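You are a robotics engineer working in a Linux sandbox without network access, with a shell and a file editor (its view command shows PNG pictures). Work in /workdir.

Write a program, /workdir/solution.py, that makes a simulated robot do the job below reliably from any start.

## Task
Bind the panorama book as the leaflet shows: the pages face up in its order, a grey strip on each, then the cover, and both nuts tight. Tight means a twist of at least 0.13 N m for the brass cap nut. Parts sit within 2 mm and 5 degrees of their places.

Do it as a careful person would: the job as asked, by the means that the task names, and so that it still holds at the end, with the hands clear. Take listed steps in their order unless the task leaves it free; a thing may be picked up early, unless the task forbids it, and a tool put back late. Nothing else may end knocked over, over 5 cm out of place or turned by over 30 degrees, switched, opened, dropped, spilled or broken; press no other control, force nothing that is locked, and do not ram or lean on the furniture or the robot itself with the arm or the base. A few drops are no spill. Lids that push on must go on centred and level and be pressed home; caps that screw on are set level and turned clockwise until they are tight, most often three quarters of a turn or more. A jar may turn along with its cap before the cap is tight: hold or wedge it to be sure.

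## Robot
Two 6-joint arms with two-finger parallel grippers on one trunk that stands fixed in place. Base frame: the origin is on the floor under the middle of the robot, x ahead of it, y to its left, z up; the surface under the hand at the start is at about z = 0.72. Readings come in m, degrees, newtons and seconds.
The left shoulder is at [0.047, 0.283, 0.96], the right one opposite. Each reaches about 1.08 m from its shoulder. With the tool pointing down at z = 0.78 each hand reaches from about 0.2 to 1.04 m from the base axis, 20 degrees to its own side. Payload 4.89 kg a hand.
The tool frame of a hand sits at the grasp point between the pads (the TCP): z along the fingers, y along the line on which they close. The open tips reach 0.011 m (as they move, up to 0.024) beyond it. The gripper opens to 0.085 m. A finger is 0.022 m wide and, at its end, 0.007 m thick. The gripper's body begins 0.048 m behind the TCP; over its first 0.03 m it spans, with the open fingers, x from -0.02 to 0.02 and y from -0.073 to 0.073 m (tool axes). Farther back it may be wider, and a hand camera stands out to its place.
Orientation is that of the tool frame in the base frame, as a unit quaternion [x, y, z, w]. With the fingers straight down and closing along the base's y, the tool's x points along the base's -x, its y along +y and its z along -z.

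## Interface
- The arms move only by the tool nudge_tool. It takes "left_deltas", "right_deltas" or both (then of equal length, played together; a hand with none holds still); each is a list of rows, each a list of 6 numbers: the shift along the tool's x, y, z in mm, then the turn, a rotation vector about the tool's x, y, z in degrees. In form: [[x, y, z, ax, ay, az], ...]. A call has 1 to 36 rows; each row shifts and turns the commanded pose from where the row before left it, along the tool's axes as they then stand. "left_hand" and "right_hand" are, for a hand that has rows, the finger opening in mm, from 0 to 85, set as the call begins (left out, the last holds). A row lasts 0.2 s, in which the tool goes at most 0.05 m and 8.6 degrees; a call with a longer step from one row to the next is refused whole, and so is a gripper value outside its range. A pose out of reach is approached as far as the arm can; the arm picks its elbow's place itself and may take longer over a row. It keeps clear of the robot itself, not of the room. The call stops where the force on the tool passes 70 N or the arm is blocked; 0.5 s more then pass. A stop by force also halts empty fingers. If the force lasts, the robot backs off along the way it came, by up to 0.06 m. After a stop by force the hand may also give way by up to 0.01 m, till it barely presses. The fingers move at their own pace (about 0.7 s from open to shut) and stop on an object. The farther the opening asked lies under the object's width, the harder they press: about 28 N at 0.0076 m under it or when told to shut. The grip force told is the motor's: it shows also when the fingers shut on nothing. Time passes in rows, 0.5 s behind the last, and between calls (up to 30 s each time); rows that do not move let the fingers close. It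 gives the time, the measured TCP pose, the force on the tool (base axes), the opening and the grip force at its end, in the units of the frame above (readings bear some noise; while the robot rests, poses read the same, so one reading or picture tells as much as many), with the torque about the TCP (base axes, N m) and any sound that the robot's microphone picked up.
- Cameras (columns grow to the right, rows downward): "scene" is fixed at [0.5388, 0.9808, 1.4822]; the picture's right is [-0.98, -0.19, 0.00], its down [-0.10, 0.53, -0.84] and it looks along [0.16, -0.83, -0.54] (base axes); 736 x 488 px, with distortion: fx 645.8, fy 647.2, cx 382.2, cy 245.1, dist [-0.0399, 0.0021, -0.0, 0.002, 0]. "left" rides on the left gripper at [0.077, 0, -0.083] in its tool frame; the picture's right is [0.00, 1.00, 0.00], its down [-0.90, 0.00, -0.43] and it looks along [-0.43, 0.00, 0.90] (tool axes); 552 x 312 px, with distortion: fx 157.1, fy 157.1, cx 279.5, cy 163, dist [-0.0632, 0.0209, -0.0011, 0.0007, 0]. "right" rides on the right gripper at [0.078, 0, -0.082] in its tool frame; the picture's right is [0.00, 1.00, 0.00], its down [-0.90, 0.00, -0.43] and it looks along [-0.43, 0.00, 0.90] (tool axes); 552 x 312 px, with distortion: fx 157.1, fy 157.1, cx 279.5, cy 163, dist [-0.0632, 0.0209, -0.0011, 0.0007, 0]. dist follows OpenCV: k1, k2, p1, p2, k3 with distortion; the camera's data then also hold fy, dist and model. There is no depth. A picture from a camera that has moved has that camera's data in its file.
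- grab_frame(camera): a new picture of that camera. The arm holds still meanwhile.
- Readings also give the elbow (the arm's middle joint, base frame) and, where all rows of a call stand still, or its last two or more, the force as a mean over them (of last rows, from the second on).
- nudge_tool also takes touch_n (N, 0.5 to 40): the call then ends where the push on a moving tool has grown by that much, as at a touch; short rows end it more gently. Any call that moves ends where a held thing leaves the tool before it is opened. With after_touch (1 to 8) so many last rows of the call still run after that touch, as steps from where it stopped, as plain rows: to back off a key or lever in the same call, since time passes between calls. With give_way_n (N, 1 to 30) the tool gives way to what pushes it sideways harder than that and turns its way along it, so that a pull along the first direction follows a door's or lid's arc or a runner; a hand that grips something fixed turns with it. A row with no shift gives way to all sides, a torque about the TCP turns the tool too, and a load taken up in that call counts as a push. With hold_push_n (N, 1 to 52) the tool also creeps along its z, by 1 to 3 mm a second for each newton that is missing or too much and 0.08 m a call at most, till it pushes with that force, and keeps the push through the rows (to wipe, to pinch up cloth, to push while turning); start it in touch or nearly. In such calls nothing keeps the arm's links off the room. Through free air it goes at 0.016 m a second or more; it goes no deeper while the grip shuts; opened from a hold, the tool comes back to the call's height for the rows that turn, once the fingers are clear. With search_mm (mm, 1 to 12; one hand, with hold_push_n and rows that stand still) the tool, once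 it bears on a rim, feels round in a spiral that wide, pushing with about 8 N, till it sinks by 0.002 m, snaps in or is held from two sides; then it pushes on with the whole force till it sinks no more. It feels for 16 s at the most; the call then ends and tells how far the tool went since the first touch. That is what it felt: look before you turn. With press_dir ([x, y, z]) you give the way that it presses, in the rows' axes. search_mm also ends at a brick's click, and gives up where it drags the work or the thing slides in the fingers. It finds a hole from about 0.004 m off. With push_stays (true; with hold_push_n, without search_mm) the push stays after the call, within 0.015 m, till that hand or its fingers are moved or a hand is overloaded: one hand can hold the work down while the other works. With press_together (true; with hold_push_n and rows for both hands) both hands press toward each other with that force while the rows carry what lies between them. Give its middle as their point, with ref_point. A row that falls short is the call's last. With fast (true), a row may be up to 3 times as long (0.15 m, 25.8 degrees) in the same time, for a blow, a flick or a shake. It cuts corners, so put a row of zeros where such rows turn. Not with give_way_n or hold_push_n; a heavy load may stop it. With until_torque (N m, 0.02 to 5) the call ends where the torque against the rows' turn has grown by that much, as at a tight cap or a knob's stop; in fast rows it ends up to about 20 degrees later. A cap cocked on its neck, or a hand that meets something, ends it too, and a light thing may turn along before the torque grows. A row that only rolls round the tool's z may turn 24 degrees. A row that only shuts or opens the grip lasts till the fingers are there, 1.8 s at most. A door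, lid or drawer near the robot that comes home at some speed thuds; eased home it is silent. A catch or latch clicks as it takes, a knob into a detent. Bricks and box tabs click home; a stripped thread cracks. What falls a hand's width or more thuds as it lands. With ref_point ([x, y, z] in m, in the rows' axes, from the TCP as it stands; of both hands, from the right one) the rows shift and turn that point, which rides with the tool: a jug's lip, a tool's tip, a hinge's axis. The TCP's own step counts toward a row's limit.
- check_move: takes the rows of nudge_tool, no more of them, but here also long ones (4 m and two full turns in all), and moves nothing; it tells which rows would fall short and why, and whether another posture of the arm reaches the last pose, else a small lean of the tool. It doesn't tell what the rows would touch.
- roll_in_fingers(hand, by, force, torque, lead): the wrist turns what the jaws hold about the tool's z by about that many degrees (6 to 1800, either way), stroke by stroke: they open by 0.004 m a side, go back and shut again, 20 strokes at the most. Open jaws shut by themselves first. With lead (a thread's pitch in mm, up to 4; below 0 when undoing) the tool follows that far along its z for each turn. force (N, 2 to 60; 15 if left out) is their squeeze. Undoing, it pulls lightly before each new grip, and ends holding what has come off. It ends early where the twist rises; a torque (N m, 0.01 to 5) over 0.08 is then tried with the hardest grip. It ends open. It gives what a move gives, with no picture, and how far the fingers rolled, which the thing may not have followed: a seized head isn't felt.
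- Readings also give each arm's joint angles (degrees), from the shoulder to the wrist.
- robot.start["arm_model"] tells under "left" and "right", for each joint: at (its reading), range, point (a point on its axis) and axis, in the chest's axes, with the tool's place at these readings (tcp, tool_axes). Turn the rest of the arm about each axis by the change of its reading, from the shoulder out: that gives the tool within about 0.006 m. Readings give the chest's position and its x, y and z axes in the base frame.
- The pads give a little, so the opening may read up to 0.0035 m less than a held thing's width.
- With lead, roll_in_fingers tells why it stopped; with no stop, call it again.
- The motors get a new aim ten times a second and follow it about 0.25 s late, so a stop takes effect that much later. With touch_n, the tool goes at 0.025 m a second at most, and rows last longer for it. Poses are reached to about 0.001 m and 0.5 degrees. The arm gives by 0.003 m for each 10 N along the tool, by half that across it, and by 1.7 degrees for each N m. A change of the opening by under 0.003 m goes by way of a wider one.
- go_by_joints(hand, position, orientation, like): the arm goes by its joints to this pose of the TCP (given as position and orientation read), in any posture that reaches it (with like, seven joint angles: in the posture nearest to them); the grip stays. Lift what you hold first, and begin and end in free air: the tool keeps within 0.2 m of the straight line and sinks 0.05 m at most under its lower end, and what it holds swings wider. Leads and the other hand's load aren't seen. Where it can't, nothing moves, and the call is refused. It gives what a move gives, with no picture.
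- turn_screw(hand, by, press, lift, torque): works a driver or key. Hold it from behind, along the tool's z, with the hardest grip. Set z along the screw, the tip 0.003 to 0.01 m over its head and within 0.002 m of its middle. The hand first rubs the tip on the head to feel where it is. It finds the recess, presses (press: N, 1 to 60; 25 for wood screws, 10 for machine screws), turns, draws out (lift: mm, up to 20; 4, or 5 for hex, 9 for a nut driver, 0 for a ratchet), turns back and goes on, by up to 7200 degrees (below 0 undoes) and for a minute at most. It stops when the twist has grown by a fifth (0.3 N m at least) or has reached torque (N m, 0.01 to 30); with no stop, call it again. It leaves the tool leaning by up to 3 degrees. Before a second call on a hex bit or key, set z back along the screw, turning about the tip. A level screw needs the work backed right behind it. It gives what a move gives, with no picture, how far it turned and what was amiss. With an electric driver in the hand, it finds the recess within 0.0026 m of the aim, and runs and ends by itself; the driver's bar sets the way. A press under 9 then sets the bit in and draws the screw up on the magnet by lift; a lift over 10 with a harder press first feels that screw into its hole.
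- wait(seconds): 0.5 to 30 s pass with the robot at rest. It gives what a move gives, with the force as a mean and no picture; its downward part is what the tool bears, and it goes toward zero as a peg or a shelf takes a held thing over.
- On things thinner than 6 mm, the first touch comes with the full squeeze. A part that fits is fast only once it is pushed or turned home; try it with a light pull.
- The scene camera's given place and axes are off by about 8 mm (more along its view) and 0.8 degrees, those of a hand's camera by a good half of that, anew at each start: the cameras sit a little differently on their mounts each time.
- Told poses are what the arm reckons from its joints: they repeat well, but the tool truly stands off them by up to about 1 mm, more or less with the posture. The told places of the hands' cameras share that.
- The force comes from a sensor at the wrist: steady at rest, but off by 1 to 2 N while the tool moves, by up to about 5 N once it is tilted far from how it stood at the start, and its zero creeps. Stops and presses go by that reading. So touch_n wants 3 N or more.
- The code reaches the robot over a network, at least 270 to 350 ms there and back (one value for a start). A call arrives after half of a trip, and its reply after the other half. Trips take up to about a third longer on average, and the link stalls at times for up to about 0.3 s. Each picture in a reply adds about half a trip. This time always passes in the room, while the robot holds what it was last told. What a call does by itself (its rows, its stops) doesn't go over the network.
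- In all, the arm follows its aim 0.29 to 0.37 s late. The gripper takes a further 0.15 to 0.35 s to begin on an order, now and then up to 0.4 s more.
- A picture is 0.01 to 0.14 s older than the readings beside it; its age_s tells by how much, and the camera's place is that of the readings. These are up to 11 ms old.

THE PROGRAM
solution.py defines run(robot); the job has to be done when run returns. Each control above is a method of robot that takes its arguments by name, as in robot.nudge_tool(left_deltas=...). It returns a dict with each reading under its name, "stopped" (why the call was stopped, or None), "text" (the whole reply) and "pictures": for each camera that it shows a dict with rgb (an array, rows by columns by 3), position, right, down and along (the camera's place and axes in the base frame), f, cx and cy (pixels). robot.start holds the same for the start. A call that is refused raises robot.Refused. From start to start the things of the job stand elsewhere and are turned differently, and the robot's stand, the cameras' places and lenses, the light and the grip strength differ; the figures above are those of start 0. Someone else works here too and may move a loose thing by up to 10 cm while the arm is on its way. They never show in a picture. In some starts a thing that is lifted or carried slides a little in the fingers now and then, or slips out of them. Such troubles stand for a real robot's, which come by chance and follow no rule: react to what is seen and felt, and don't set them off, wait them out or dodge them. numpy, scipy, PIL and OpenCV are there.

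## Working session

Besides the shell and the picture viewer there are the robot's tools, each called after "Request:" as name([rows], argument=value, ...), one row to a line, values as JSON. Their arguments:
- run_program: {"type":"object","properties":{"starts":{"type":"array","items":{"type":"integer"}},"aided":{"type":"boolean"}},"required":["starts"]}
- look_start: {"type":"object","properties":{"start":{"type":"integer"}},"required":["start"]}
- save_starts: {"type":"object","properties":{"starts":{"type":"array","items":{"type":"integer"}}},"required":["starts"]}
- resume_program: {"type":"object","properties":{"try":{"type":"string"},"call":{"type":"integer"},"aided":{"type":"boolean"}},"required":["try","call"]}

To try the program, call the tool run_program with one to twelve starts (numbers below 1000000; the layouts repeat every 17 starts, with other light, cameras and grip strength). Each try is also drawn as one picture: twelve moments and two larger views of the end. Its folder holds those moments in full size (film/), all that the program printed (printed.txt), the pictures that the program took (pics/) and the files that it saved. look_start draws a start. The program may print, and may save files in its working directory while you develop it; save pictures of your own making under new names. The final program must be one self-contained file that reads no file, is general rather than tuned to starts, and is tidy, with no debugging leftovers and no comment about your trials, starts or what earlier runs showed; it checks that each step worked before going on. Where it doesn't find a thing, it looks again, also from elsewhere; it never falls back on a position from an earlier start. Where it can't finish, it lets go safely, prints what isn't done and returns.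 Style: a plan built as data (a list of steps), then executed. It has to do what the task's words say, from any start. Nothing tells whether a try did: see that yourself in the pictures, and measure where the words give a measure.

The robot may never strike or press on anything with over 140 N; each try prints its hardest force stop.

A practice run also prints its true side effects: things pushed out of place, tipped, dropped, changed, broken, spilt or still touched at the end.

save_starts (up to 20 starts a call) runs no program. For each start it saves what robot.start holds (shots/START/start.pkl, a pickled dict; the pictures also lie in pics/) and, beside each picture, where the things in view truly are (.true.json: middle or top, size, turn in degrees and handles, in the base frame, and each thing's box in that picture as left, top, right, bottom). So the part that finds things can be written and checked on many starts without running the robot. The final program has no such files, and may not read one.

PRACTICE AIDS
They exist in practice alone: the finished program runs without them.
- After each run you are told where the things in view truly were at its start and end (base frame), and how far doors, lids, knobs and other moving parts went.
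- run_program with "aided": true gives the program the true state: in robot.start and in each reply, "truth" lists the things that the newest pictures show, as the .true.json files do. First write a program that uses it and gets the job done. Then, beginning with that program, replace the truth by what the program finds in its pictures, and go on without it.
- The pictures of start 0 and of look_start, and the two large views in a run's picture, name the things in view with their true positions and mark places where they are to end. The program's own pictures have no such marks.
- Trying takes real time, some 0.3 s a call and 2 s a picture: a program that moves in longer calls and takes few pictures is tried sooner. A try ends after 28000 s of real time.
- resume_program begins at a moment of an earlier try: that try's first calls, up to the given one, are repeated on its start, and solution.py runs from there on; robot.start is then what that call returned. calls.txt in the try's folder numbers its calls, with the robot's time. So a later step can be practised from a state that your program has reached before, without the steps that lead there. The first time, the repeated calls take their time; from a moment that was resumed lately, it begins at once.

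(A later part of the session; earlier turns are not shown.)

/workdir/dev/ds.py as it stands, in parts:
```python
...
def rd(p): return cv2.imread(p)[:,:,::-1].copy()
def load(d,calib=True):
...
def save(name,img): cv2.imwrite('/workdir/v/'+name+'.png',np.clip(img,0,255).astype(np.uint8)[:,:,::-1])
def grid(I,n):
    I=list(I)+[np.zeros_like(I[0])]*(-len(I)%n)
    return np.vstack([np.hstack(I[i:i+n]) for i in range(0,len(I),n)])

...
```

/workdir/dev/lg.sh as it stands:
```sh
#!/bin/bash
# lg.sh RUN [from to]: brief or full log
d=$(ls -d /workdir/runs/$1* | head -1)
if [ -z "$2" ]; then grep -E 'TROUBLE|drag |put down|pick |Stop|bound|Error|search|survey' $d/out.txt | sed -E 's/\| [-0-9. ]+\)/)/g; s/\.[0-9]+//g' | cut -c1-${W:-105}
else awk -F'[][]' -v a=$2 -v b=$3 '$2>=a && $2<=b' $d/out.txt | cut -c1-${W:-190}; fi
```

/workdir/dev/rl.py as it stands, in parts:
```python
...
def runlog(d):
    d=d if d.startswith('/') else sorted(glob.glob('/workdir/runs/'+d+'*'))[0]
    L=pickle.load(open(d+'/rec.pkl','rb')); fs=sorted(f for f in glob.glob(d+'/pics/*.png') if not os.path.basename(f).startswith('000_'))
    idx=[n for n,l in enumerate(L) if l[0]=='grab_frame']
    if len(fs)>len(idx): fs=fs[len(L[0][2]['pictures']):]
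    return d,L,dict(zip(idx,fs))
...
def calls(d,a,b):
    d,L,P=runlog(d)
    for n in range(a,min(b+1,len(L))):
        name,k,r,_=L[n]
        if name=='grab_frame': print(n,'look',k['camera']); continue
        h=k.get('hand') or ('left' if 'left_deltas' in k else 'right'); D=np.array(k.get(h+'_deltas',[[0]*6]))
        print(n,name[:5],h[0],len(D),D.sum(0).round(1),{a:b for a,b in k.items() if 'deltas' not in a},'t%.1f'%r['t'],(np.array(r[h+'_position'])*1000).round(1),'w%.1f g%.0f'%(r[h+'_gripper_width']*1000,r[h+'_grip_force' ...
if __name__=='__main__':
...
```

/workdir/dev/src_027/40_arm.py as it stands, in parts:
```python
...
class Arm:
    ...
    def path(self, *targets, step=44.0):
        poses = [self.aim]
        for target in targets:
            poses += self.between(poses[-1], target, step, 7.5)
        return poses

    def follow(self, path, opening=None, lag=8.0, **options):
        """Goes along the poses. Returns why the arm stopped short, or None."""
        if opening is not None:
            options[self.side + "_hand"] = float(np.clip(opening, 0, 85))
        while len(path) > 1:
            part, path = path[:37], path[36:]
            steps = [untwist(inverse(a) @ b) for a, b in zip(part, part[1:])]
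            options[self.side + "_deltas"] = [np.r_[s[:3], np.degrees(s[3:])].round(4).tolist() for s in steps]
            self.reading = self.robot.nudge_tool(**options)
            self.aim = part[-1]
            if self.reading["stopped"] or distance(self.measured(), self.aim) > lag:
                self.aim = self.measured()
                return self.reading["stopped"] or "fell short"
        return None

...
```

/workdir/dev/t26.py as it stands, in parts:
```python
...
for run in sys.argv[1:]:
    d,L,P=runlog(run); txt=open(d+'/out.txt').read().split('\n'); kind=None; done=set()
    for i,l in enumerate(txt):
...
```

```bash
cd /workdir/dev; for s in 58 47 49; do echo == $s; ./lg.sh 027_start$s | grep -v survey; done
```

```text
== 58
[56] pick red left (925 170 720 ) 0 cost 1 w 38/48 True (-0 -9 24 )
[83] pick strip left (590 211 720 ) 0 cost 0 w 16/26 True (-0 -0 24 )
[124] pick yellow right (716 -82 737 ) 0 cost 4 w 56/62 True (-47 1 18 )
[156] pick strip left (801 -5 747 ) 0 cost 3 w 16/22 False (50 -0 22 )
[175] TROUBLE the right arm stopped: fell short
[186] pick strip left (654 96 733 ) 0 cost 0 w 16/26 True (-5 -0 24 )
[211] pick green left (670 238 736 ) 0 cost 0 w 56/66 False (0 0 18 )
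[276] pick strip left (714 26 732 ) 0 cost 0 w 16/26 True (-5 -0 22 )
[310] pick blue right (906 -309 733 ) 0 cost 0 w 56/66 False (0 -0 18 )
[376] pick strip right (932 -132 720 ) 0 cost 0 w 16/26 True (-0 -0 24 )
[403] pick purple left (809 162 735 ) 0 cost 0 w 56/66 False (5 0 18 )
[435] pick strip right (786 -10 720 ) 0 cost 11 w 16/19 True (45 2 25 )
[442] TROUBLE the fingers came down on something
[447] pick strip right (786 -10 720 ) 0 cost 11 w 16/19 True (45 2 25 )
[454] TROUBLE the fingers came down on something
[459] pick strip right (786 -10 720 ) 0 cost 11 w 16/19 True (45 2 25 )
[466] TROUBLE the fingers came down on something
[471] pick strip right (786 -10 720 ) 0 cost 10 w 16/18 True (58 0 26 )
[480] TROUBLE the fingers came down on something
[485] pick strip right (786 -10 720 ) 0 cost 11 w 16/19 True (45 2 25 )
[492] TROUBLE the fingers came down on something
[497] pick strip right (786 -10 720 ) 0 cost 11 w 16/19 True (45 2 25 )
[506] TROUBLE the fingers came down on something
[511] pick strip right (786 -10 720 ) 0 cost 11 w 16/19 True (45 2 25 )
[520] TROUBLE the fingers came down on something
[525] pick strip right (786 -10 720 ) 0 cost 10 w 16/18 True (58 0 26 )
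[534] TROUBLE the fingers came down on something
[539] pick strip right (786 -10 720 ) 0 cost 11 w 16/19 True (45 2 25 )
[548] TROUBLE the fingers came down on something
[553] pick strip right (786 -9 720 ) 0 cost 10 w 16/18 True (58 0 26 )
[562] TROUBLE the fingers came down on something
[564] Stopped: the fingers came down on something. Not done: thread strip; thread cover; screw 0; screw 1
== 47
[55] pick red right (679 -16 739 ) 0 cost 0 w 56/66 False (-0 -0 18 )
[64] TROUBLE the right arm stopped: stopped in row 17 (right hand): the held thing left the tool; the com
[69] pick red right (776 -19 739 ) 0 cost 0 w 56/66 False (-5 -0 18 )
[94] pick strip right (718 -444 727 ) 0 cost 0 w 16/26 True (-0 0 23 )
[123] pick yellow right (696 -165 737 ) 0 cost 0 w 56/66 True (0 1 18 )
[162] pick strip right (679 -118 737 ) 0 cost 0 w 16/26 False (-0 -0 22 )
[188] pick green left (873 93 734 ) 0 cost 0 w 56/66 False (12 0 19 )
[218] pick strip right (780 -111 752 ) 0 cost 0 w 16/26 False (-0 0 22 )
[247] TROUBLE the left arm stopped: fell short
[248] put down strip (677 -28 737 ) roll -0 raised 0
[262] pick strip right (664 -27 737 ) 0 cost 0 w 16/26 True (-0 -0 24 )
[289] pick blue right (870 -244 730 ) 0 cost 1 w 38/48 True (-0 -9 24 )
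[316] pick strip right (579 -94 742 ) 0 cost 0 w 16/26 False (-25 0 22 )
[323] TROUBLE the fingers missed the strip part
[328] pick strip right (639 23 735 ) 0 cost 0 w 16/26 True (0 0 24 )
[357] pick purple left (698 214 734 ) 0 cost 0 w 56/66 True (-17 -0 19 )
[418] TROUBLE found no strip part that can be taken
[452] TROUBLE found no strip part that can be taken
[486] TROUBLE found no strip part that can be taken
[520] TROUBLE found no strip part that can be taken
[554] TROUBLE found no strip part that can be taken
[588] TROUBLE found no strip part that can be taken
[622] TROUBLE found no strip part that can be taken
[656] TROUBLE found no strip part that can be taken
[690] TROUBLE found no strip part that can be taken
[724] TROUBLE found no strip part that can be taken
[725] Stopped: found no strip part that can be taken. Not done: thread strip; thread cover; screw 0; scre
== 49
[55] pick red right (699 -13 736 ) 0 cost 0 w 56/66 False (0 -0 18 )
[85] pick strip right (679 -152 736 ) 0 cost 0 w 16/26 False (-0 -0 22 )
[111] pick yellow right (742 -293 736 ) 0 cost 0 w 56/66 False (-0 -0 18 )
[139] pick strip right (697 -92 736 ) 0 cost 0 w 16/26 False (-0 0 22 )
[168] pick green left (933 62 720 ) 0 cost 5 w 38/44 True (-0 -10 25 )
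[173] TROUBLE the fingers came down on something
[178] pick green left (933 62 720 ) 0 cost 5 w 38/48 True (15 -10 25 )
[185] TROUBLE the fingers missed the green part
[190] pick green left (937 61 720 ) 0 cost 5 w 38/48 True (-15 -10 25 )
[197] TROUBLE the fingers missed the green part
[203] pick green right (942 60 720 ) 0 cost 6 w 38/48 True (30 -9 27 )
[232] pick strip right (868 -180 741 ) 0 cost 0 w 16/26 False (20 -0 22 )
[311] TROUBLE the left arm stopped: fell short
[312] put down strip (776 -295 737 ) roll -0 raised 0
[322] pick strip right (778 -252 735 ) 0 cost 0 w 16/26 False (-10 0 22 )
[347] pick blue right (872 -257 733 ) 0 cost 0 w 56/66 True (-7 -0 19 )
[373] pick strip left (843 174 734 ) 0 cost 0 w 16/26 False (6 0 23 )
[398] pick purple left (647 195 736 ) 0 cost 0 w 56/66 False (0 0 18 )
[427] pick strip left (677 84 720 ) 0 cost 4 w 16/22 True (60 0 24 )
[442] TROUBLE the left arm stopped: fell short
[443] TROUBLE there is no room to lay the strip part down
[444] TROUBLE there is no room to lay the strip part down
[444] TROUBLE there is no room to lay the strip part down
[444] TROUBLE there is no room to lay the strip part down
[444] TROUBLE there is no room to lay the strip part down
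[444] TROUBLE there is no room to lay the strip part down
[444] TROUBLE there is no room to lay the strip part down
[444] TROUBLE there is no room to lay the strip part down
[444] TROUBLE there is no room to lay the strip part down
[444] TROUBLE there is no room to lay the strip part down
[444] TROUBLE there is no room to lay the strip part down
[444] TROUBLE there is no room to lay the strip part down
[444] TROUBLE there is no room to lay the strip part down
[444] TROUBLE there is no room to lay the strip part down
[444] TROUBLE there is no room to lay the strip part down
[444] TROUBLE there is no room to lay the strip part down
[444] TROUBLE there is no room to lay the strip part down
[444] TROUBLE there is no room to lay the strip part down
[444] TROUBLE there is no room to lay the strip part down
[445] Stopped: there is no room to lay the strip part down. Not done: thread strip; thread cover; screw 0
```

```bash
cd /workdir/dev; for s in 48 36 39 57; do echo == $s; ./lg.sh 027_start$s | grep -v survey; done
```

```text
== 48
[56] pick red left (737 234 731 ) 0 cost 0 w 56/66 True (0 1 18 )
[89] pick strip left (628 189 734 ) 0 cost 0 w 16/26 True (-3 0 25 )
[117] pick yellow right (716 -263 736 ) 0 cost 0 w 56/66 False (0 0 18 )
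[151] pick strip right (600 -130 726 ) 0 cost 0 w 16/26 True (-10 0 24 )
[177] pick green left (696 43 735 ) 0 cost 0 w 56/66 True (10 0 18 )
[186] TROUBLE the left arm stopped: stopped in row 22 (left hand): the held thing left the tool; the comm
[191] pick green left (771 18 751 ) 0 cost 1 w 38/48 True (-0 -9 24 )
[218] pick strip left (674 278 734 ) 0 cost 0 w 16/26 True (3 -0 25 )
[244] pick blue right (882 -260 731 ) 0 cost 1 w 56/66 True (0 1 20 )
[253] TROUBLE the right arm stopped: stopped in row 27 (right hand): the held thing left the tool; the co
[266] pick nut right (830 -133 720 ) 0 cost 3 w 18/24 True (-8 0 27 )
[274] put down nut (756 -243 728 ) roll 0 raised 0
[284] pick blue right (804 -96 739 ) 0 cost 11 w 42/52 True (35 1 2 )
[291] TROUBLE the fingers missed the blue part
[296] pick blue right (805 -93 740 ) 0 cost 13 w 40/50 True (50 0 2 )
[303] TROUBLE the fingers missed the blue part
[308] pick blue right (804 -91 740 ) 0 cost 14 w 46/52 True (26 5 8 )
[316] TROUBLE there is no room to lay the blue part down
[317] TROUBLE there is no room to lay the blue part down
[318] TROUBLE there is no room to lay the blue part down
[319] TROUBLE there is no room to lay the blue part down
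[319] TROUBLE there is no room to lay the blue part down
[319] TROUBLE there is no room to lay the blue part down
[319] TROUBLE there is no room to lay the blue part down
[319] TROUBLE there is no room to lay the blue part down
[319] TROUBLE there is no room to lay the blue part down
[319] TROUBLE there is no room to lay the blue part down
[319] TROUBLE there is no room to lay the blue part down
[319] TROUBLE there is no room to lay the blue part down
[319] TROUBLE there is no room to lay the blue part down
[319] TROUBLE there is no room to lay the blue part down
[319] TROUBLE there is no room to lay the blue part down
[319] TROUBLE there is no room to lay the blue part down
[319] TROUBLE there is no room to lay the blue part down
[320] Stopped: there is no room to lay the blue part down. Not done: thread blue; thread strip; thread pu
== 36
[56] pick red left (877 311 737 ) 0 cost 0 w 56/66 False (0 0 18 )
[82] pick strip left (693 54 736 ) 0 cost 0 w 16/26 False (-0 0 22 )
[115] pick yellow right (677 -110 738 ) 0 cost 0 w 56/66 False (0 0 18 )
[124] TROUBLE the right arm stopped: stopped in row 7 (right hand): the held thing left the tool; the com
[129] pick yellow right (724 -74 739 ) 0 cost 0 w 56/66 False (25 -0 18 )
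[158] pick strip right (916 -17 720 ) 0 cost 0 w 16/26 True (-8 0 25 )
[184] pick green left (661 269 736 ) 0 cost 0 w 56/66 False (0 -0 18 )
[193] TROUBLE the left arm stopped: stopped in row 13 (left hand): the held thing left the tool; the comm
[232] pick green left (805 64 742 ) 0 cost 14 w 36/46 True (-40 -0 1 )
[237] TROUBLE the fingers came down on something
[242] pick green left (805 64 742 ) 0 cost 14 w 45/55 True (-29 5 8 )
[249] TROUBLE the fingers missed the green part
[288] pick green left (806 64 743 ) 0 cost 15 w 44/54 True (-50 5 8 )
[295] TROUBLE the fingers missed the green part
[334] pick green left (807 63 743 ) 0 cost 17 w 43/53 True (-64 5 7 )
[341] TROUBLE the fingers missed the green part
[380] pick green left (806 62 743 ) 0 cost 15 w 44/54 True (-30 5 8 )
[387] TROUBLE the fingers missed the green part
[426] pick green left (807 62 743 ) 0 cost 14 w 34/44 True (-40 -0 1 )
[431] TROUBLE the fingers came down on something
[470] pick green left (807 62 743 ) 0 cost 15 w 44/54 True (-50 5 7 )
[477] TROUBLE the fingers missed the green part
[482] pick green left (806 61 742 ) 0 cost 14 w 44/54 True (-30 5 7 )
[489] TROUBLE the fingers missed the green part
[528] pick green left (807 61 743 ) 0 cost 18 w 43/53 False (-67 5 8 )
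[535] TROUBLE the fingers missed the green part
[537] Stopped: the fingers missed the green part. Not done: thread green; thread strip; thread blue; thre
== 39
[48] pick red left (915 92 735 ) 0 cost 0 w 56/66 False (-12 -0 19 )
[56] put down red (740 165 720 ) roll -0 raised 2
[66] pick red right (736 165 720 ) 0 cost 1 w 38/48 True (-0 -9 24 )
[93] pick strip right (768 -251 733 ) 0 cost 0 w 16/26 False (-0 -0 22 )
[122] pick yellow right (804 -435 736 ) 0 cost 0 w 56/66 False (0 0 18 )
[151] pick strip right (644 -147 724 ) 0 cost 0 w 16/26 True (3 -0 24 )
[178] pick green right (702 -56 736 ) 0 cost 0 w 56/66 False (2 0 19 )
[219] pick strip right (797 -158 733 ) 0 cost 4 w 4/18 True (-0 -28 1 )
[232] TROUBLE the fingers missed the strip part
[237] drag strip right (661 -220 720 ) [-17.  10.   0.] (0 0 27 )
[248] pick strip right (650 -215 720 ) 0 cost 0 w 16/22 True (-0 -0 24 )
[255] TROUBLE the fingers missed the strip part
[260] pick strip right (651 -214 720 ) 0 cost 1 w 16/22 True (-20 0 24 )
[265] TROUBLE the fingers came down on something
[290] pick strip right (651 -214 720 ) 0 cost 2 w 16/22 True (-33 -0 25 )
[321] pick blue right (948 -356 732 ) 0 cost 0 w 56/66 False (5 0 18 )
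[330] TROUBLE the right arm stopped: stopped in row 4 (right hand): the held thing left the tool; the com
[335] pick blue right (964 -367 729 ) 0 cost 2 w 38/48 True (22 -10 24 )
[362] drag strip right (1006 -68 720 ) [-57. -41.   0.] (10 8 29 )
[430] drag strip right (997 -75 720 ) [-49.   8.   0.] (-18 8 29 )
[455] pick strip right (790 -158 742 ) 0 cost 3 w 4/18 False (0 24 1 )
[457] TROUBLE the strip part has moved
[462] pick strip right (790 -159 742 ) 0 cost 4 w 4/18 True (-10 26 1 )
[464] TROUBLE the strip part has moved
[469] pick strip right (790 -159 743 ) 0 cost 3 w 4/18 True (-10 26 1 )
[471] TROUBLE the strip part has moved
[476] pick strip right (790 -159 743 ) 0 cost 3 w 4/18 False (-0 24 1 )
[478] TROUBLE the strip part has moved
[483] pick strip right (799 -158 736 ) 0 cost 3 w 4/18 True (-0 -24 1 )
[485] TROUBLE the strip part has moved
[490] pick strip right (798 -187 737 ) 0 cost 3 w 4/18 False (-0 -24 1 )
[492] TROUBLE the strip part has moved
[543] drag strip right (992 -74 720 ) [-49.   8.   0.] (-3 10 29 )
[559] drag strip right (993 -75 720 ) [-49.   8.   0.] (-18 5 29 )
[570] pick strip right (978 -72 720 ) 0 cost 4 w 16/26 True (-41 -0 26 )
[595] pick purple right (803 35 737 ) 0 cost 0 w 56/66 False (0 -0 18 )
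[651] TROUBLE found no strip part that can be taken
[690] pick strip right (799 -159 738 ) 0 cost 3 w 4/18 False (-0 -24 1 )
[692] TROUBLE the strip part has moved
[730] TROUBLE found no strip part that can be taken
[764] TROUBLE found no strip part that can be taken
[803] pick strip right (798 -158 737 ) 0 cost 3 w 4/18 False (-0 -24 1 )
[805] TROUBLE the strip part has moved
[843] TROUBLE found no strip part that can be taken
[877] TROUBLE found no strip part that can be taken
[916] pick strip right (799 -186 737 ) 0 cost 3 w 4/18 False (-0 -24 1 )
[918] TROUBLE the strip part has moved
[923] pick strip right (790 -158 742 ) 0 cost 3 w 4/18 False (-0 24 1 )
[925] TROUBLE the strip part has moved
[930] pick strip right (790 -159 743 ) 0 cost 4 w 4/18 True (-10 27 1 )
[932] TROUBLE the strip part has moved
[934] Stopped: the strip part has moved. Not done: thread strip; thread cover; screw 0; screw 1; tighten 
== 57
[88] pick red left (865 280 731 ) 0 cost 1 w 38/48 True (-0 -10 22 )
[118] pick strip right (706 -146 737 ) 0 cost 0 w 16/26 False (0 -0 22 )
[143] pick yellow right (733 -281 737 ) 0 cost 0 w 56/66 False (-0 -0 18 )
[154] TROUBLE the right arm stopped: stopped in row 1 (right hand): the held thing left the tool; the com
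[159] pick yellow right (845 -49 763 ) 0 cost 6 w 55/58 True (-0 2 18 )
[191] pick strip left (866 112 723 ) 0 cost 0 w 16/26 True (1 -0 25 )
[216] pick green left (692 271 731 ) 0 cost 0 w 56/66 True (-2 1 19 )
[245] pick strip left (659 144 735 ) 0 cost 0 w 16/26 True (1 0 26 )
[271] pick blue right (809 -331 736 ) 0 cost 0 w 56/66 True (12 -0 19 )
[300] drag strip right (621 -98 720 ) [-20.  -0.   0.] (0 3 27 )
[311] pick strip right (608 -99 720 ) 0 cost 0 w 16/22 True (-10 0 24 )
[318] TROUBLE the fingers missed the strip part
[323] pick strip right (608 -99 720 ) 0 cost 0 w 16/22 True (10 0 24 )
[330] TROUBLE the fingers missed the strip part
[335] pick strip right (609 -99 720 ) 0 cost 3 w 16/19 True (-25 0 24 )
[365] pick purple left (658 28 735 ) 0 cost 0 w 56/66 False (-15 0 18 )
[427] pick strip right (780 -54 726 ) 0 cost 6 w 4/11 True (-0 25 1 )
[438] TROUBLE the fingers came down on something
[443] pick strip right (780 -54 726 ) 0 cost 6 w 4/11 True (20 25 1 )
[445] TROUBLE the strip part has moved
[450] pick strip right (780 -54 727 ) 0 cost 6 w 4/11 True (-20 25 1 )
[457] TROUBLE the fingers came down on something
[462] pick strip right (780 -55 726 ) 0 cost 6 w 4/11 True (20 25 1 )
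[464] TROUBLE the strip part has moved
[469] pick strip right (780 -54 726 ) 0 cost 6 w 4/11 True (20 25 1 )
[471] TROUBLE the strip part has moved
[476] pick strip right (780 -55 726 ) 0 cost 6 w 4/11 True (20 26 1 )
[478] TROUBLE the strip part has moved
[483] pick strip right (780 -54 726 ) 0 cost 6 w 4/11 True (20 25 1 )
[490] TROUBLE the fingers came down on something
[495] pick strip right (781 -54 726 ) 0 cost 7 w 4/11 True (40 26 1 )
[508] TROUBLE the fingers came down on something
[513] pick strip right (781 -54 725 ) 0 cost 8 w 4/11 True (-40 27 1 )
[520] TROUBLE the fingers came down on something
[525] pick strip right (781 -54 726 ) 0 cost 6 w 4/11 True (0 27 1 )
[534] TROUBLE the fingers came down on something
[536] Stopped: the fingers came down on something. Not done: thread strip; thread cover; screw 0; screw 1
```

```bash
cd /workdir/dev; cat > t33.py <<'E'
from rl import *
import re
for d in sorted(glob.glob('/workdir/runs/0*')):
    try: L=pickle.load(open(d+'/rec.pkl','rb'))
    except Exception: continue
    out=open(d+'/out.txt').read() if os.path.exists(d+'/out.txt') else ''
    picks=[(int(m.group(1)),m.group(2)) for m in re.finditer(r'\[(\d+)\] pick (\w+)',out)]
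    ev=[]
    for n,(name,k,r,_) in enumerate(L):
        if isinstance(r,dict) and r.get('stopped') and 'left the tool' in r['stopped']:
            h='left' if 'left_deltas' in k else 'right'
            p=[x for x in picks if x[0]<n]
            if not p: continue
            # find the grip call
            g=max(i for i in range(n) if L[i][0]=='nudge_tool' and L[i][1].get(h+'_hand') is not None)
            prev=next(L[i][2] for i in range(n-1,-1,-1) if h+'_position' in L[i][2])
            ev.append('%s #%d dt %.1f moved %.0f z+%.0f w%.1f g%.0f'%(p[-1][1],len(p),r['t']-L[g][2]['t'],np.linalg.norm(np.subtract(r[h+'_position'],L[g][2][h+'_position']))*1000,(r[h+'_position'][2]-L[g][2][h+'_position'][2])*1000,prev[h+'_gripper_width']*1000,prev[h+'_grip_force']))
    print(os.path.basename(d),len(picks),ev)
E
python3 t33.py 2>&1 | awk '$2>3 || /dt/' | cut -c1-220
```

```text
009_start2 11 []
013_start11 8 []
013_start2 11 []
013_start3 15 ['green #12 dt 4.7 moved 35 z+35 w56.3 g15']
013_start6 10 ['yellow #3 dt 2.2 moved 24 z+24 w56.2 g18', 'green #7 dt 8.4 moved 226 z+65 w56.2 g18']
019_start34 21 []
019_start35 21 []
019_start37 21 []
019_start38 13 []
019_start40 18 []
019_start41 17 []
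019_start42 8 ['red #1 dt 5.1 moved 106 z+54 w38.0 g21']
019_start43 16 []
020_start34 8 ['strip #1 dt 3.7 moved 17 z+-1 w15.9 g22', 'strip #6 dt 15.6 moved 301 z+55 w15.9 g18']
026_start34 2 ['strip #1 dt 951.0 moved 76 z+1 w16.8 g23']
027_start36 15 ['yellow #3 dt 5.1 moved 87 z+61 w56.0 g14', 'green #6 dt 6.3 moved 276 z+63 w56.0 g14']
027_start39 25 ['blue #11 dt 4.5 moved 54 z+54 w55.9 g19']
027_start44 16 ['red #1 dt 9.8 moved 20 z+-20 w66.5 g1']
027_start45 13 []
027_start47 12 ['red #1 dt 7.0 moved 114 z+59 w56.0 g21']
027_start48 12 ['green #5 dt 8.0 moved 109 z+61 w55.9 g16', 'blue #8 dt 9.1 moved 237 z+68 w55.9 g16']
027_start49 14 []
027_start50 11 ['red #1 dt 8.0 moved 310 z+62 w56.0 g25']
027_start51 9 ['strip #6 dt 541.2 moved 41 z+29 w16.4 g12']
027_start57 22 ['yellow #3 dt 8.8 moved 261 z+52 w56.0 g18']
027_start58 20 ['strip #4 dt 50.0 moved 19 z+7 w0.0 g27']
027_start59 16 []
```

```bash
cd /workdir/dev; python3 rl.py truth 027_start50 69 110 218 | cut -c1-700 | sed -E "s/\('(nut|book|cover)[^)]*\),? ?//g"; python3 rl.py truth 027_start48 260 283 295 307 | sed -E "s/\('(nut|book|cover)[^)]*\),? ?//g"; python3 rl.py truth 027_start36 231 | sed -E "s/\('(nut|cover)[^)]*\),? ?//g"
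python3 - <<'E'
from rl import *
I=[]
for d,cs in (('027_start50',(67,69)),('027_start48',(281,283)),('027_start36',(229,231))):
    d,L,P=runlog(d)
    for c in cs:
        c=max(i for i in P if i<=c); im=cv2.resize(rd(P[c])[20:312,110:450],None,fx=2,fy=2,interpolation=cv2.INTER_CUBIC)
        im=(255*(im/255.)**0.75).astype(np.uint8); cv2.putText(im,d[-2:]+' '+str(c),(4,18),0,0.6,(0,255,255),2); I.append(im)
save('a',grid(I,2))
E
```

```text
68 [('red', 852, 29, 767, -75, 60), ('strip', 606, 157, 722, -92, 0), ('yello', 677, -159, 741, 92, 7), ('strip', 951, 55, 722, -117, 0), ('green', 751, 286, 737, 62, 5), ('strip', 698, 0, 739, 0, 0), ('blue', 886, -322, 731, -160, 18), ('strip', 670, -167, 738, -121, 7), ('purpl', 719, 71, 740, -160, 0), ('strip', 848, -155, 736, 105, 7), ]
106 [('red', 850, 30, 765, -66, 55), ('strip', 606, 157, 722, -92, 0), ('yello', 677, -159, 741, 92, 7), ('strip', 951, 55, 722, -117, 0), ('green', 751, 286, 737, 62, 5), ('strip', 698, 0, 739, 0, 0), ('blue', 886, -322, 731, -160, 18), ('strip', 670, -167, 738, -122, 7), ('purpl', 698, 74, 740, 0, 0), ('strip', 848, -155, 736, 105, 7), ]
213 [('red', 850, 30, 769, -65, 90), ('strip', 606, 157, 722, -92, 0), ('yello', 677, -159, 741, 92, 7), ('strip', 929, 61, 722, -117, 0), ('green', 751, 286, 737, 62, 5), ('strip', 698, 0, 739, 0, 0), ('blue', 886, -322, 731, -160, 18), ('strip', 670, -167, 738, -122, 7), ('purpl', 698, 74, 740, 0, 0), ('strip', 848, -155, 736, 105, 7), ]
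260 [('red', 789, -1, 744, -90, 0), ('strip', 549, 218, 722, 90, 0), ('yello', 790, -1, 749, -90, 0), ('strip', 809, -1, 756, -90, 0), ('green', 790, 0, 755, -90, 0), ('strip', 695, -127, 727, 170, 16), ('blue', 803, -97, 741, -7, 44), ('strip', 809, -1, 745, 90, 0), ('purpl', 873, 169, 723, 85, 0), ('strip', 810, -1, 750, 90, 0), ]
282 [('red', 789, -1, 744, -90, 0), ('strip', 549, 218, 722, 90, 0), ('yello', 790, -1, 749, -90, 0), ('strip', 809, -1, 756, -90, 0), ('green', 790, 0, 755, -90, 0), ('strip', 695, -127, 727, 170, 16), ('blue', 803, -97, 741, -7, 44), ('strip', 809, -1, 745, 90, 0), ('purpl', 873, 169, 723, 85, 0), ('strip', 810, -1, 750, 90, 0), ]
294 [('red', 789, -1, 744, -90, 0), ('strip', 549, 218, 722, 90, 0), ('yello', 790, -1, 749, -90, 0), ('strip', 809, -1, 756, -90, 0), ('green', 790, 0, 755, -90, 0), ('strip', 695, -127, 727, 170, 16), ('blue', 804, -93, 742, -8, 47), ('strip', 809, -1, 745, 90, 0), ('purpl', 873, 169, 723, 85, 0), ('strip', 810, -1, 750, 90, 0), ]
306 [('red', 789, -1, 744, -90, 0), ('strip', 549, 218, 722, 90, 0), ('yello', 790, -1, 749, -90, 0), ('strip', 809, -1, 756, -90, 0), ('green', 790, 0, 755, -90, 0), ('strip', 695, -127, 727, 170, 16), ('blue', 804, -91, 743, -6, 49), ('strip', 809, -1, 745, 90, 0), ('purpl', 873, 169, 723, 85, 0), ('strip', 810, -1, 750, 90, 0), ]
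230 [('red', 841, 0, 744, -90, 0), ('strip', 860, 0, 745, -90, 0), ('yello', 841, 0, 749, -90, 0), ('strip', 691, 8, 739, -3, 0), ('green', 803, 65, 744, -92, 52), ('strip', 907, 163, 722, 94, 0), ('blue', 884, -307, 740, 76, 0), ('strip', 685, -84, 739, -8, 0), ('purpl', 748, 261, 740, -96, 0), ('strip', 860, 0, 750, 90, 0), ('book', 840, 0, 757, -90, 0)]
```

View /workdir/v/a.png

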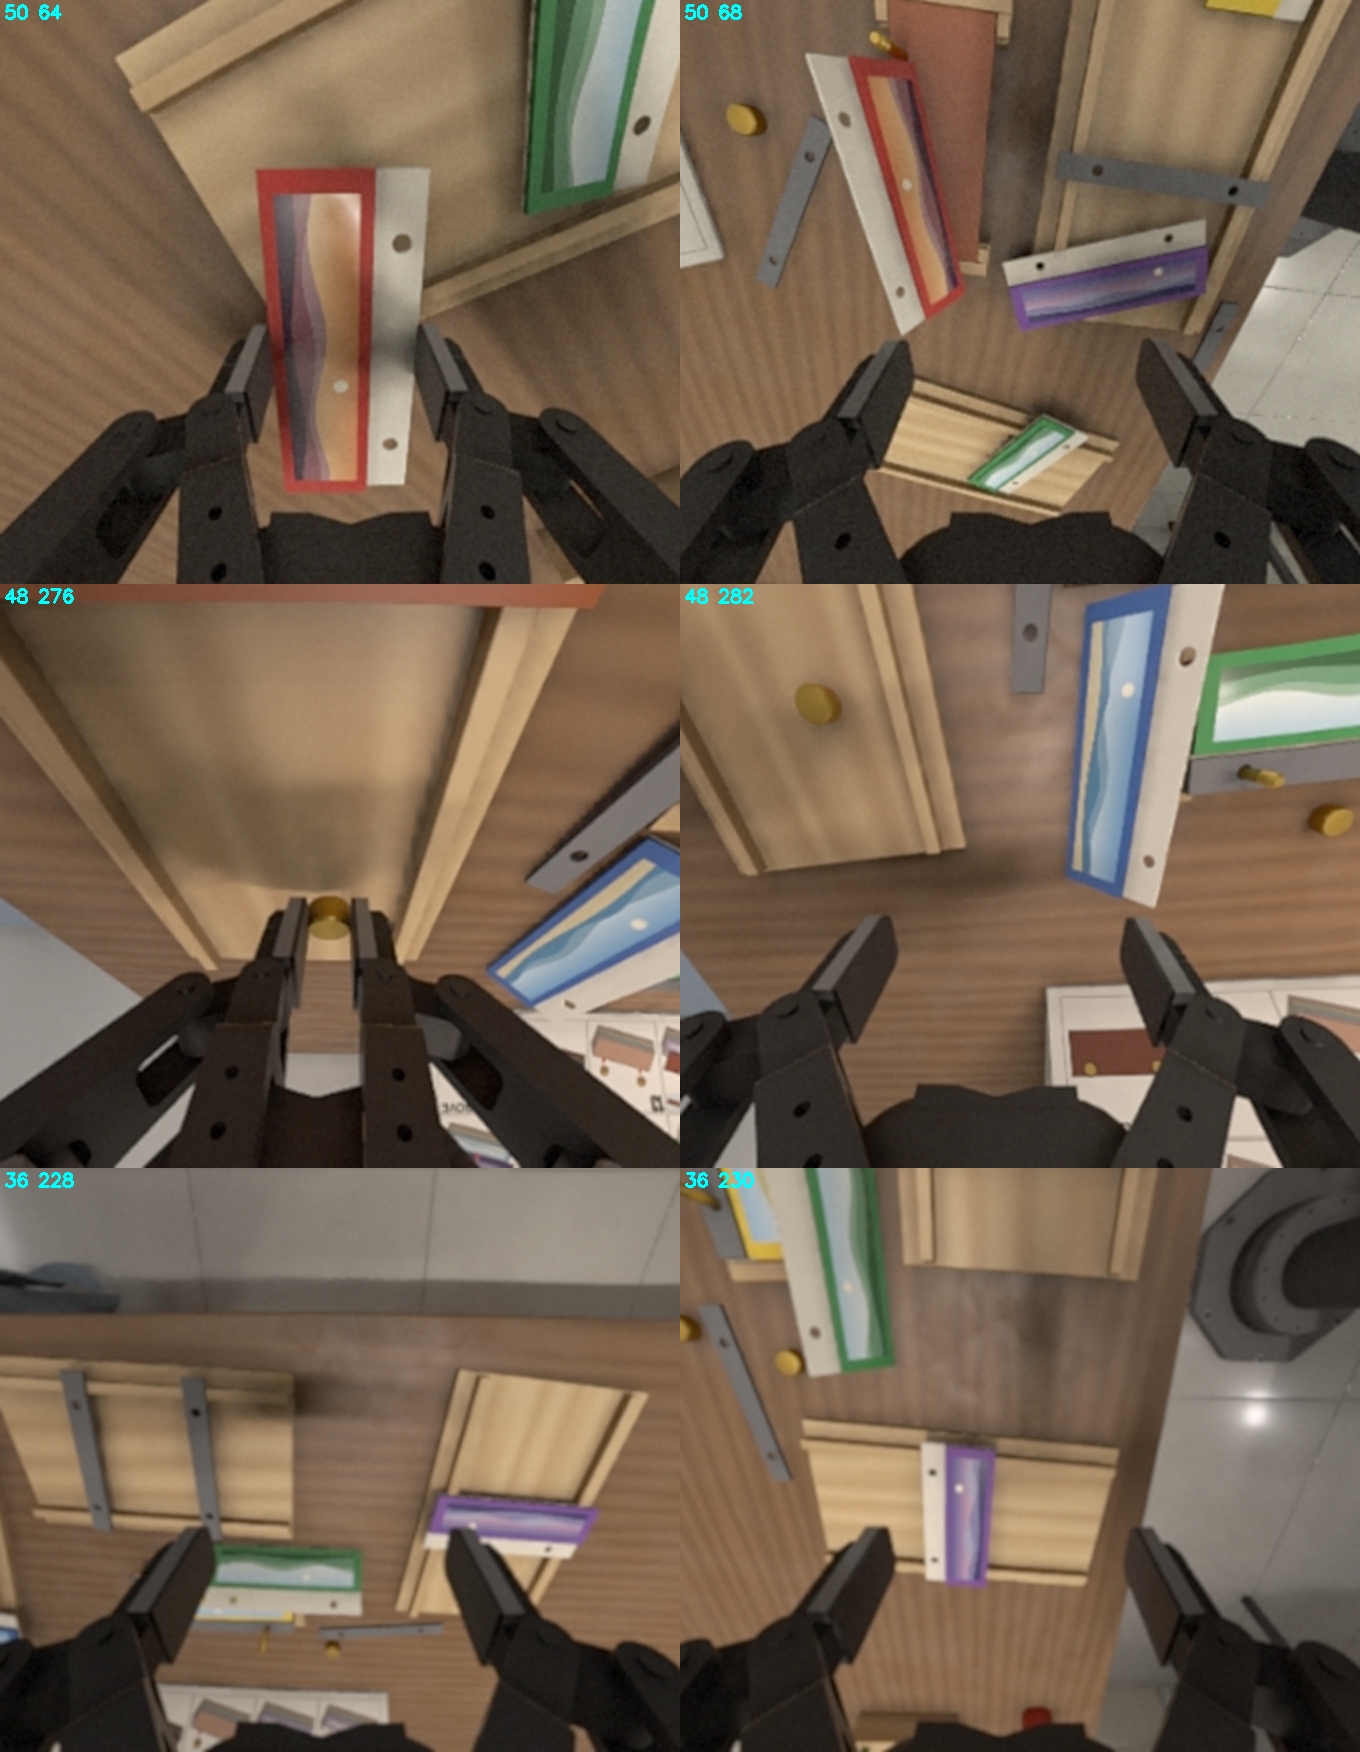

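```bash
cd /workdir/dev; python3 -c "import mujoco" 2>&1 | tail -1; ./lg.sh 027_start58 152 182 | grep -v -E 'wedged\?|home|held \(' | cut -c1-180; python3 rl.py calls 027_start58 166 176 | cut -c1-220;  python3 rl.py truth 027_start58 158 180 | sed -E "s/\('(nut|cover|purpl|blue|green)[^)]*\),? ?//g"
```

```text
[156] inspect l strip [801.  -5. 749.] -> [([801.1, -5.1, 749.3], 0, 0.64)]
[156]   moves [('str', -5, 'l', 'g', 2.2)]
[156] pick strip left (801.1 -5.1 747.6 | 0.0 0.0 104.8) 0.64 cost 3.2 w 16/22 False (50.0 -0.0 22.8 | 0.0 -0.0 180.0)
[158]   last look (-0.8 -0.1 0.0 | 0.0 0.0 0.6) 1.00 0.58
[161]   no touch (0.6 0.1 -0.2 | -0.2 -0.1 0.2) growth 0.3
[162]   grip 16.0 23.3 (0.5 0.2 -0.3 | -0.2 -0.0 0.2) [ 0.1 -0.8  2.3]
[163]   brace (835.9 -14.9 777.8 | -105.4 105.4 36.3) (-0.0 -4.0 17.8 | 170.2 0.0 -58.6) [30.]
[166]   draw [-0.86  0.5   0.  ] [15.6 31.5] [-1.  -0.3  0.9] 0.02
[167]     2 [12.4  8.5] 0.35 -0.2 [-2.6  0.6 -0.4] 16.3 [-11.2, -2.3, 36.3] None
[168]     3 [14.9  3.7] 0.00 2.6 [-3.8  0.9 -0.3] 16.0 [-8.7, -1.0, 35.5] None
[169]     4 [4.9 4.2] 0.08 2.6 [-6.3  3.   3. ] 16.0 [-6.4, -0.8, 35.1] None
[170]     5 [5.4 4.3] 0.11 3.3 [-9.8  6.7  3.7] 16.0 [-7.3, -1.4, 34.1] None
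[171]     6 [ 2.  -0.2] -0.03 4.2 [-13.9  10.4   6.8] 0.0 [-3.3, -0.1, 35.0] None
[175] TROUBLE the right arm stopped: fell short
[177]   moves [('str', 5, 'l', 'g', 2.0), ('str', 5, 'r', 'g', 2.2)]
[182] inspect l strip [791.   6. 756.] -> [([786.7, -10.9, 721.8], 0, 0.88)]
[182]   moves [('str', 96, 'l', 'g', -0.4), ('str', 96, 'r', 'g', -0.2), ('str', 25, 'l', 'g', 0.3), ('str', 25, 'r', 'g', 0.3)]
166 nudge r 6 [0. 0. 0. 0. 0. 0.] {'hold_push_n': 35.0, 'press_dir': [0.6156614753256585, -1.3670430905624773e-16, 0.7880107536067219], 'push_stays': True} t362.3 [836.9 -15.7 776.6] w0.0 g26 [-9.1, -1.8, 34.3] 
167 nudge l 33 [ 4.5 -3.1  0.   0.   0.   0.2] {} t369.8 [785.5  43.5 769.7] w16.3 g23 [10.4, -10.0, -1.5] 
168 nudge l 31 [ 1.4  0.6  0.   0.   0.  -2.8] {} t377.0 [784.3  43.8 769.8] w16.0 g23 [7.1, -13.3, 0.6] 
169 nudge l 32 [ 0.3 -3.3  0.   0.   0.   0. ] {} t384.3 [781.8  45.9 773.1] w16.0 g24 [4.5, -3.7, 3.8] 
170 nudge l 33 [ 4.5 -2.4  0.   0.   0.  -0.6] {} t391.9 [778.3  49.6 773.8] w16.0 g24 [4.8, -4.0, 5.3] 
171 nudge l 33 [ 4.5 -2.1  0.   0.   0.  -0.9] {} t399.4 [774.2  53.3 776.9] w0.0 g27 [-0.5, -2.2, 11.1] 
172 nudge l 3 [-0.7  0.4 -6.5 -0.5 -0.5  0.2] {} t401.1 [773.9  53.8 777.4] w0.0 g30 [-0.8, -0.8, 1.2] stopped in row 3 (left hand): the held thing left the tool; 
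173 nudge l 1 [0. 0. 0. 0. 0. 0.] {'left_hand': 22.0} t403.6 [774.4  53.7 776.7] w22.1 g0 [-0.2, -0.9, 1.5] 
174 nudge l 4 [ -0.3   0.3 -25.    0.    0.    0. ] {} t405.3 [774.4  53.3 801.5] w22.1 g0 [-0.8, -0.4, 0.2] 
175 nudge r 4 [-15.6  -0.2 -19.5   0.    0.    0. ] {} t407.0 [837.  -15.6 781.8] w0.0 g30 [1.3, -0.8, -0.1] 
176 nudge r 5 [-18.5   0.  -23.6   0.    0.    0. ] {} t409.0 [837.1 -15.3 812.1] w0.0 g30 [1.2, -0.8, -0.6] 
158 [('red', 839, 0, 744, -90, 0), ('strip', 860, 0, 745, -90, 0), ('yello', 839, 0, 749, -90, 0), ('strip', 655, 97, 736, -36, 6), ('strip', 801, -5, 749, -75, 1), ('strip', 714, 26, 736, 47, 6), ('strip', 932, -132, 722, -108, 0), ('book', 840, 0, 757, -90, 0)]
180 [('red', 839, 0, 744, -91, 0), ('strip', 860, -1, 745, -90, 0), ('yello', 839, 1, 749, -91, 0), ('strip', 655, 97, 736, -36, 6), ('strip', 787, -11, 722, -84, 0), ('strip', 714, 26, 736, 47, 6), ('strip', 932, -132, 722, -108, 0), ('book', 840, 0, 757, -90, 0)]
```

```bash
cd /workdir/dev; ./lg.sh 027_start49 425 443 | grep -v -E 'wedged\?' | cut -c1-180;  python3 rl.py calls 027_start49 441 443 | cut -c1-220; ./lg.sh 027_start49 168 210 | grep -v -E 'wedged\?|moves' | cut -c1-150;  python3 rl.py truth 027_start49 167 202 426 441 | sed -E "s/\('(cover|purpl|blue|red|yello)[^)]*\),? ?//g"
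```

```text
[427] inspect l strip [678.  84. 722.] -> [([677.7, 84.0, 721.8], 0, 0.94)]
[427]   moves [('str', 84, 'l', 'g', 2.9), ('str', 84, 'r', 'g', 4.1)]
[427] pick strip left (677.7 84.0 720.0 | 0.0 0.0 173.2) 0.94 cost 4.3 w 16/22 True (60.0 0.0 24.3 | 0.0 -0.0 180.0)
[429]   last look (0.7 -0.1 0.0 | 0.0 0.0 -0.1) 1.00 0.89
[431]   touch (-0.4 0.1 0.7 | 0.0 0.2 -0.1) growth 0.3
[432]   press (-0.3 0.0 0.7 | 0.0 0.1 -0.1) [-0.4  1.5  3.7]
[433]   grip 16.0 26.9 (-0.2 0.1 0.4 | 0.0 0.1 -0.1) [0.1 1.8 3.5]
[435]     held (0.8 0.2 0.4 | -0.2 0.5 -0.1) (0.2 0.1 -0.2 | -0.7 0.9 -0.1) met 37 37 0.85
[437]     held (-0.2 0.4 0.2 | -0.4 0.1 0.2) (-13.0 0.2 -0.2 | -4.3 -4.8 0.0) met 37 34 0.85
[437]     home [[-0.3, -1.3, 5.5], [-0.8, -1.3, 6.2]]
[439]     held (-0.9 0.2 -0.1 | -0.5 0.2 0.0) (-14.0 0.1 -1.4 | -2.9 -3.9 0.1) met 37 35 0.82
[439]     home [[-0.7, -1.2, -0.2], [-0.1, -1.2, -0.2]]
[441]     held (0.2 0.4 0.5 | -0.5 0.2 0.1) (-11.1 0.5 5.1 | -5.7 -8.1 0.2) met 29 33 0.84
[441]     home [[0.6, -9.8, -1.8], [-0.4, -10.8, 11.4]]
[442] TROUBLE the left arm stopped: fell short
[443] TROUBLE there is no room to lay the strip part down
441 look left
442 nudge l 3 [12.7  1.4 15.2  4.1 -6.8  0.3] {} t1321.1 [862.6  21.  798.4] w16.0 g27 [1.3, -3.5, 12.5] 
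443 nudge l 5 [ -3.9  -2.3 -29.7   0.    0.    0. ] {} t1323.1 [861.1  22.1 820.6] w16.0 g27 [0.6, 1.4, -0.7] 
[168] inspect l green [934.  63. 723.] -> [([933.5, 62.8, 722.8], 0, 0.93)]
[168] pick green left (933.5 62.8 720.0 | -0.0 -0.0 -102.6) 0.93 cost 5.7 w 38/44 True (-0.0 -10.9 25.2 | 5.0 -0.0 -0.0)
[170]   last look (0.4 -0.1 0.0 | 0.0 0.0 -0.1) 0.90 0.95
[172]   touch (0.5 0.5 -4.3 | -0.1 -0.1 -0.1) growth 0.8
[173]   press (0.5 0.8 -3.9 | 0.0 -0.0 -0.1) [ 1.1 -0.6  5.5]
[173] TROUBLE the fingers came down on something
[178] inspect l green [933.  63. 723.] -> [([933.4, 62.9, 722.8], 0, 0.93)]
[178] pick green left (933.4 62.9 720.0 | -0.0 -0.0 -102.6) 0.93 cost 5.7 w 38/48 True (15.0 -10.9 25.3 | 5.0 -0.0 -0.0)
[180]   last look (0.5 -0.2 0.0 | 0.0 0.0 -0.1) 0.90 0.93
[182]   touch (-0.2 0.0 1.8 | -0.1 0.0 -0.2) growth 1.4
[183]   press (-0.2 0.0 1.9 | -0.1 0.0 -0.2) [0.4 0.5 3.6]
[184]   grip 34.0 6.7 (-0.6 1.3 -1.3 | -0.5 0.0 -0.2) [-0.8  0.7  4.8]
[185] TROUBLE the fingers missed the green part
[190] inspect l green [933.  63. 723.] -> [([937.2, 61.5, 722.8], 0, 0.92)]
[190] pick green left (937.2 61.5 720.0 | -0.0 -0.0 -102.6) 0.92 cost 5.7 w 38/48 True (-15.0 -10.9 25.3 | 5.0 -0.0 -0.0)
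[192]   last look (0.3 0.1 0.0 | 0.0 0.0 -0.0) 0.90 0.93
[194]   touch (0.4 0.1 -0.7 | 0.2 0.1 -0.1) growth 1.4
[195]   press (0.4 -0.1 2.0 | 0.1 0.1 -0.1) [0.8 0.1 1.4]
[196]   grip 32.6 1.7 (0.1 0.9 -0.9 | -0.0 0.1 -0.1) [-0.9  1.4  4.5]
[197] TROUBLE the fingers missed the green part
[203] inspect r green [937.  62. 723.] -> [([942.7, 60.9, 722.8], 0, 0.95)]
[203] pick green right (942.7 60.9 720.0 | -0.0 -0.0 -102.6) 0.95 cost 6.2 w 38/48 True (30.6 -9.0 27.5 | 0.0 24.0 0.0)
[205]   last look (0.0 -0.3 0.0 | 0.0 0.0 -0.1) 0.90 0.95
[207]   touch (-0.5 -1.4 1.8 | 0.0 -0.4 -0.1) growth 1.4
[208]   press (-0.2 -1.0 2.3 | -0.0 -0.3 -0.1) [ 0.  -1.   2.6]
[209]   grip 38.1 25.5 (0.7 -1.1 1.1 | -0.7 0.2 -0.4) [2.  0.1 5.2]
166 [('strip', 678, 84, 722, 173, 0), ('strip', 924, -32, 723, 99, 1), ('green', 934, 63, 723, -103, 1), ('strip', 844, 175, 737, -95, 6), ('strip', 860, -50, 750, 90, 0), ('strip', 860, -50, 745, 89, 0), ('nut', 953, -221, 726, 81, 0), ('nut', 887, 82, 726, 25, 0), ('book', 840, -50, 757, -90, 0)]
201 [('strip', 678, 84, 722, 173, 0), ('strip', 931, -35, 723, 99, 1), ('green', 941, 60, 723, -103, 0), ('strip', 844, 175, 737, -95, 6), ('strip', 860, -50, 750, 90, 0), ('strip', 860, -50, 745, 89, 0), ('nut', 953, -221, 726, 81, 0), ('nut', 885, 82, 726, 24, 0), ('book', 840, -50, 757, -90, 0)]
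425 [('strip', 678, 84, 722, 173, 0), ('strip', 860, -51, 756, 90, 0), ('green', 839, -52, 755, -89, 0), ('strip', 860, -51, 761, 90, 0), ('strip', 859, -51, 750, 90, 0), ('strip', 860, -51, 745, 90, 0), ('nut', 953, -221, 726, 81, 0), ('nut', 885, 82, 726, 24, 0), ('book', 840, -51, 757, -90, 0)]
441 [('strip', 860, -51, 784, 90, 1), ('strip', 860, -51, 756, 90, 0), ('green', 839, -52, 755, -89, 0), ('strip', 860, -51, 761, 90, 0), ('strip', 859, -51, 750, 90, 0), ('strip', 860, -51, 745, 90, 0), ('nut', 953, -221, 726, 81, 0), ('nut', 885, 82, 726, 24, 0), ('book', 840, -51, 757, -90, 0)]
```

```bash
cd /workdir/dev; python3 - <<'E'
from rl import *
I=[]
for d,cs in (('027_start58',(155,158,180,435)),('027_start47',(315,318,327,356))):
    d,L,P=runlog(d)
    for c in cs:
        c=max(i for i in P if i<=c); im=cv2.resize(rd(P[c])[20:290,110:450],None,fx=1.4,fy=1.4,interpolation=cv2.INTER_CUBIC)
        im=(255*(im/255.)**0.75).astype(np.uint8); cv2.putText(im,d[-2:]+' '+str(c),(4,18),0,0.6,(0,255,255),2); I.append(im)
save('a',grid(I,3))
E
./lg.sh 027_start47 312 328 | grep -v -E 'wedged\?' | cut -c1-170; python3 rl.py truth 027_start47 315 327 400 | sed -E "s/\('(nut|cover|purpl|blue|red|yello|green|book)[^)]*\),? ?//g"; ./lg.sh 027_start47 384 418 | grep -v -E 'wedged\?' | cut -c1-250
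```

```text
[312]   seat [0.7 0.4 0.3] 0.93
[312] == step thread strip
[312]   moves [('str', -102, 'r', 'g', -0.9), ('str', -102, 'l', 'g', -0.5), ('str', 27, 'r', 'g', 0.3), ('str', 27, 'l', 'g', 0.3)]
[316] inspect r strip [579. -95. 744.] -> [([579.3, -94.7, 744.4], 7, 0.73)]
[316]   moves [('str', -94, 'r', 'g', -1.0), ('str', 26, 'r', 'g', -0.0), ('str', 26, 'l', 'g', 0.0), ('str', -61, 'r', 'g', 0.1)]
[316] pick strip right (579.1 -94.8 742.6 | -1.7 6.6 33.0) 0.73 cost 0.6 w 16/26 False (-25.0 0.0 22.8 | 0.0 -0.0 0.0)
[318]   last look (1.9 -0.2 0.0 | 0.0 -0.0 0.0) 0.58 0.69
[321]   no touch (-0.9 1.0 -0.2 | -0.1 0.1 -0.1) growth 0.5
[322]   grip 10.9 0.1 (-0.9 1.0 -0.2 | -0.1 0.1 -0.1) [-0.3  0.2  0.9]
[323] TROUBLE the fingers missed the strip part
[324]   moves [('str', 26, 'r', 'g', -0.0), ('str', 26, 'l', 'g', 0.0), ('str', -61, 'r', 'g', 0.1), ('str', -61, 'l', 'g', 0.3)]
[328] inspect r strip [639.  24. 737.] -> [([639.4, 23.8, 737.2], 7, 0.89)]
[328]   moves [('str', 23, 'r', 'g', -1.4), ('str', 23, 'l', 'g', -0.3), ('str', -61, 'r', 'g', -0.0), ('str', -61, 'l', 'g', 0.1)]
[328] pick strip right (639.2 23.7 735.4 | 9.1 4.5 167.2) 0.89 cost 0.0 w 16/26 True (0.0 0.0 24.2 | 0.0 -0.0 0.0)
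314 [('strip', 640, 24, 737, 167, 6), ('strip', 631, -61, 738, 33, 7), ('strip', 860, -50, 756, 90, 0), ('strip', 860, -49, 750, -90, 0), ('strip', 860, -49, 745, -90, 0), ]
326 [('strip', 640, 24, 737, 167, 6), ('strip', 631, -61, 738, 33, 7), ('strip', 860, -50, 756, 90, 0), ('strip', 860, -49, 750, -90, 0), ('strip', 860, -49, 745, -90, 0), ]
399 [('strip', 860, -50, 761, -90, 0), ('strip', 631, -61, 738, 33, 7), ('strip', 860, -50, 756, 90, 0), ('strip', 860, -49, 750, -90, 0), ('strip', 860, -49, 745, -90, 0), ]
[385] inspect r strip [631. -61. 738.] -> [([630.9, -61.1, 737.5], 6, 0.84)]
[385]   moves []
[418] survey [('cov', 656, -319, 1.2), ('str', 631, -61, 0.8), ('str', 889, -471, 0.7), ('str', 809, -54, 0.4), ('nut', 939, -112, 0.9), ('nut', 994, 125, 0.9), ('sho', 678, -73, 0.5), ('res
[418]   moves []
[418] TROUBLE found no strip part that can be taken
[418]   moves []
```

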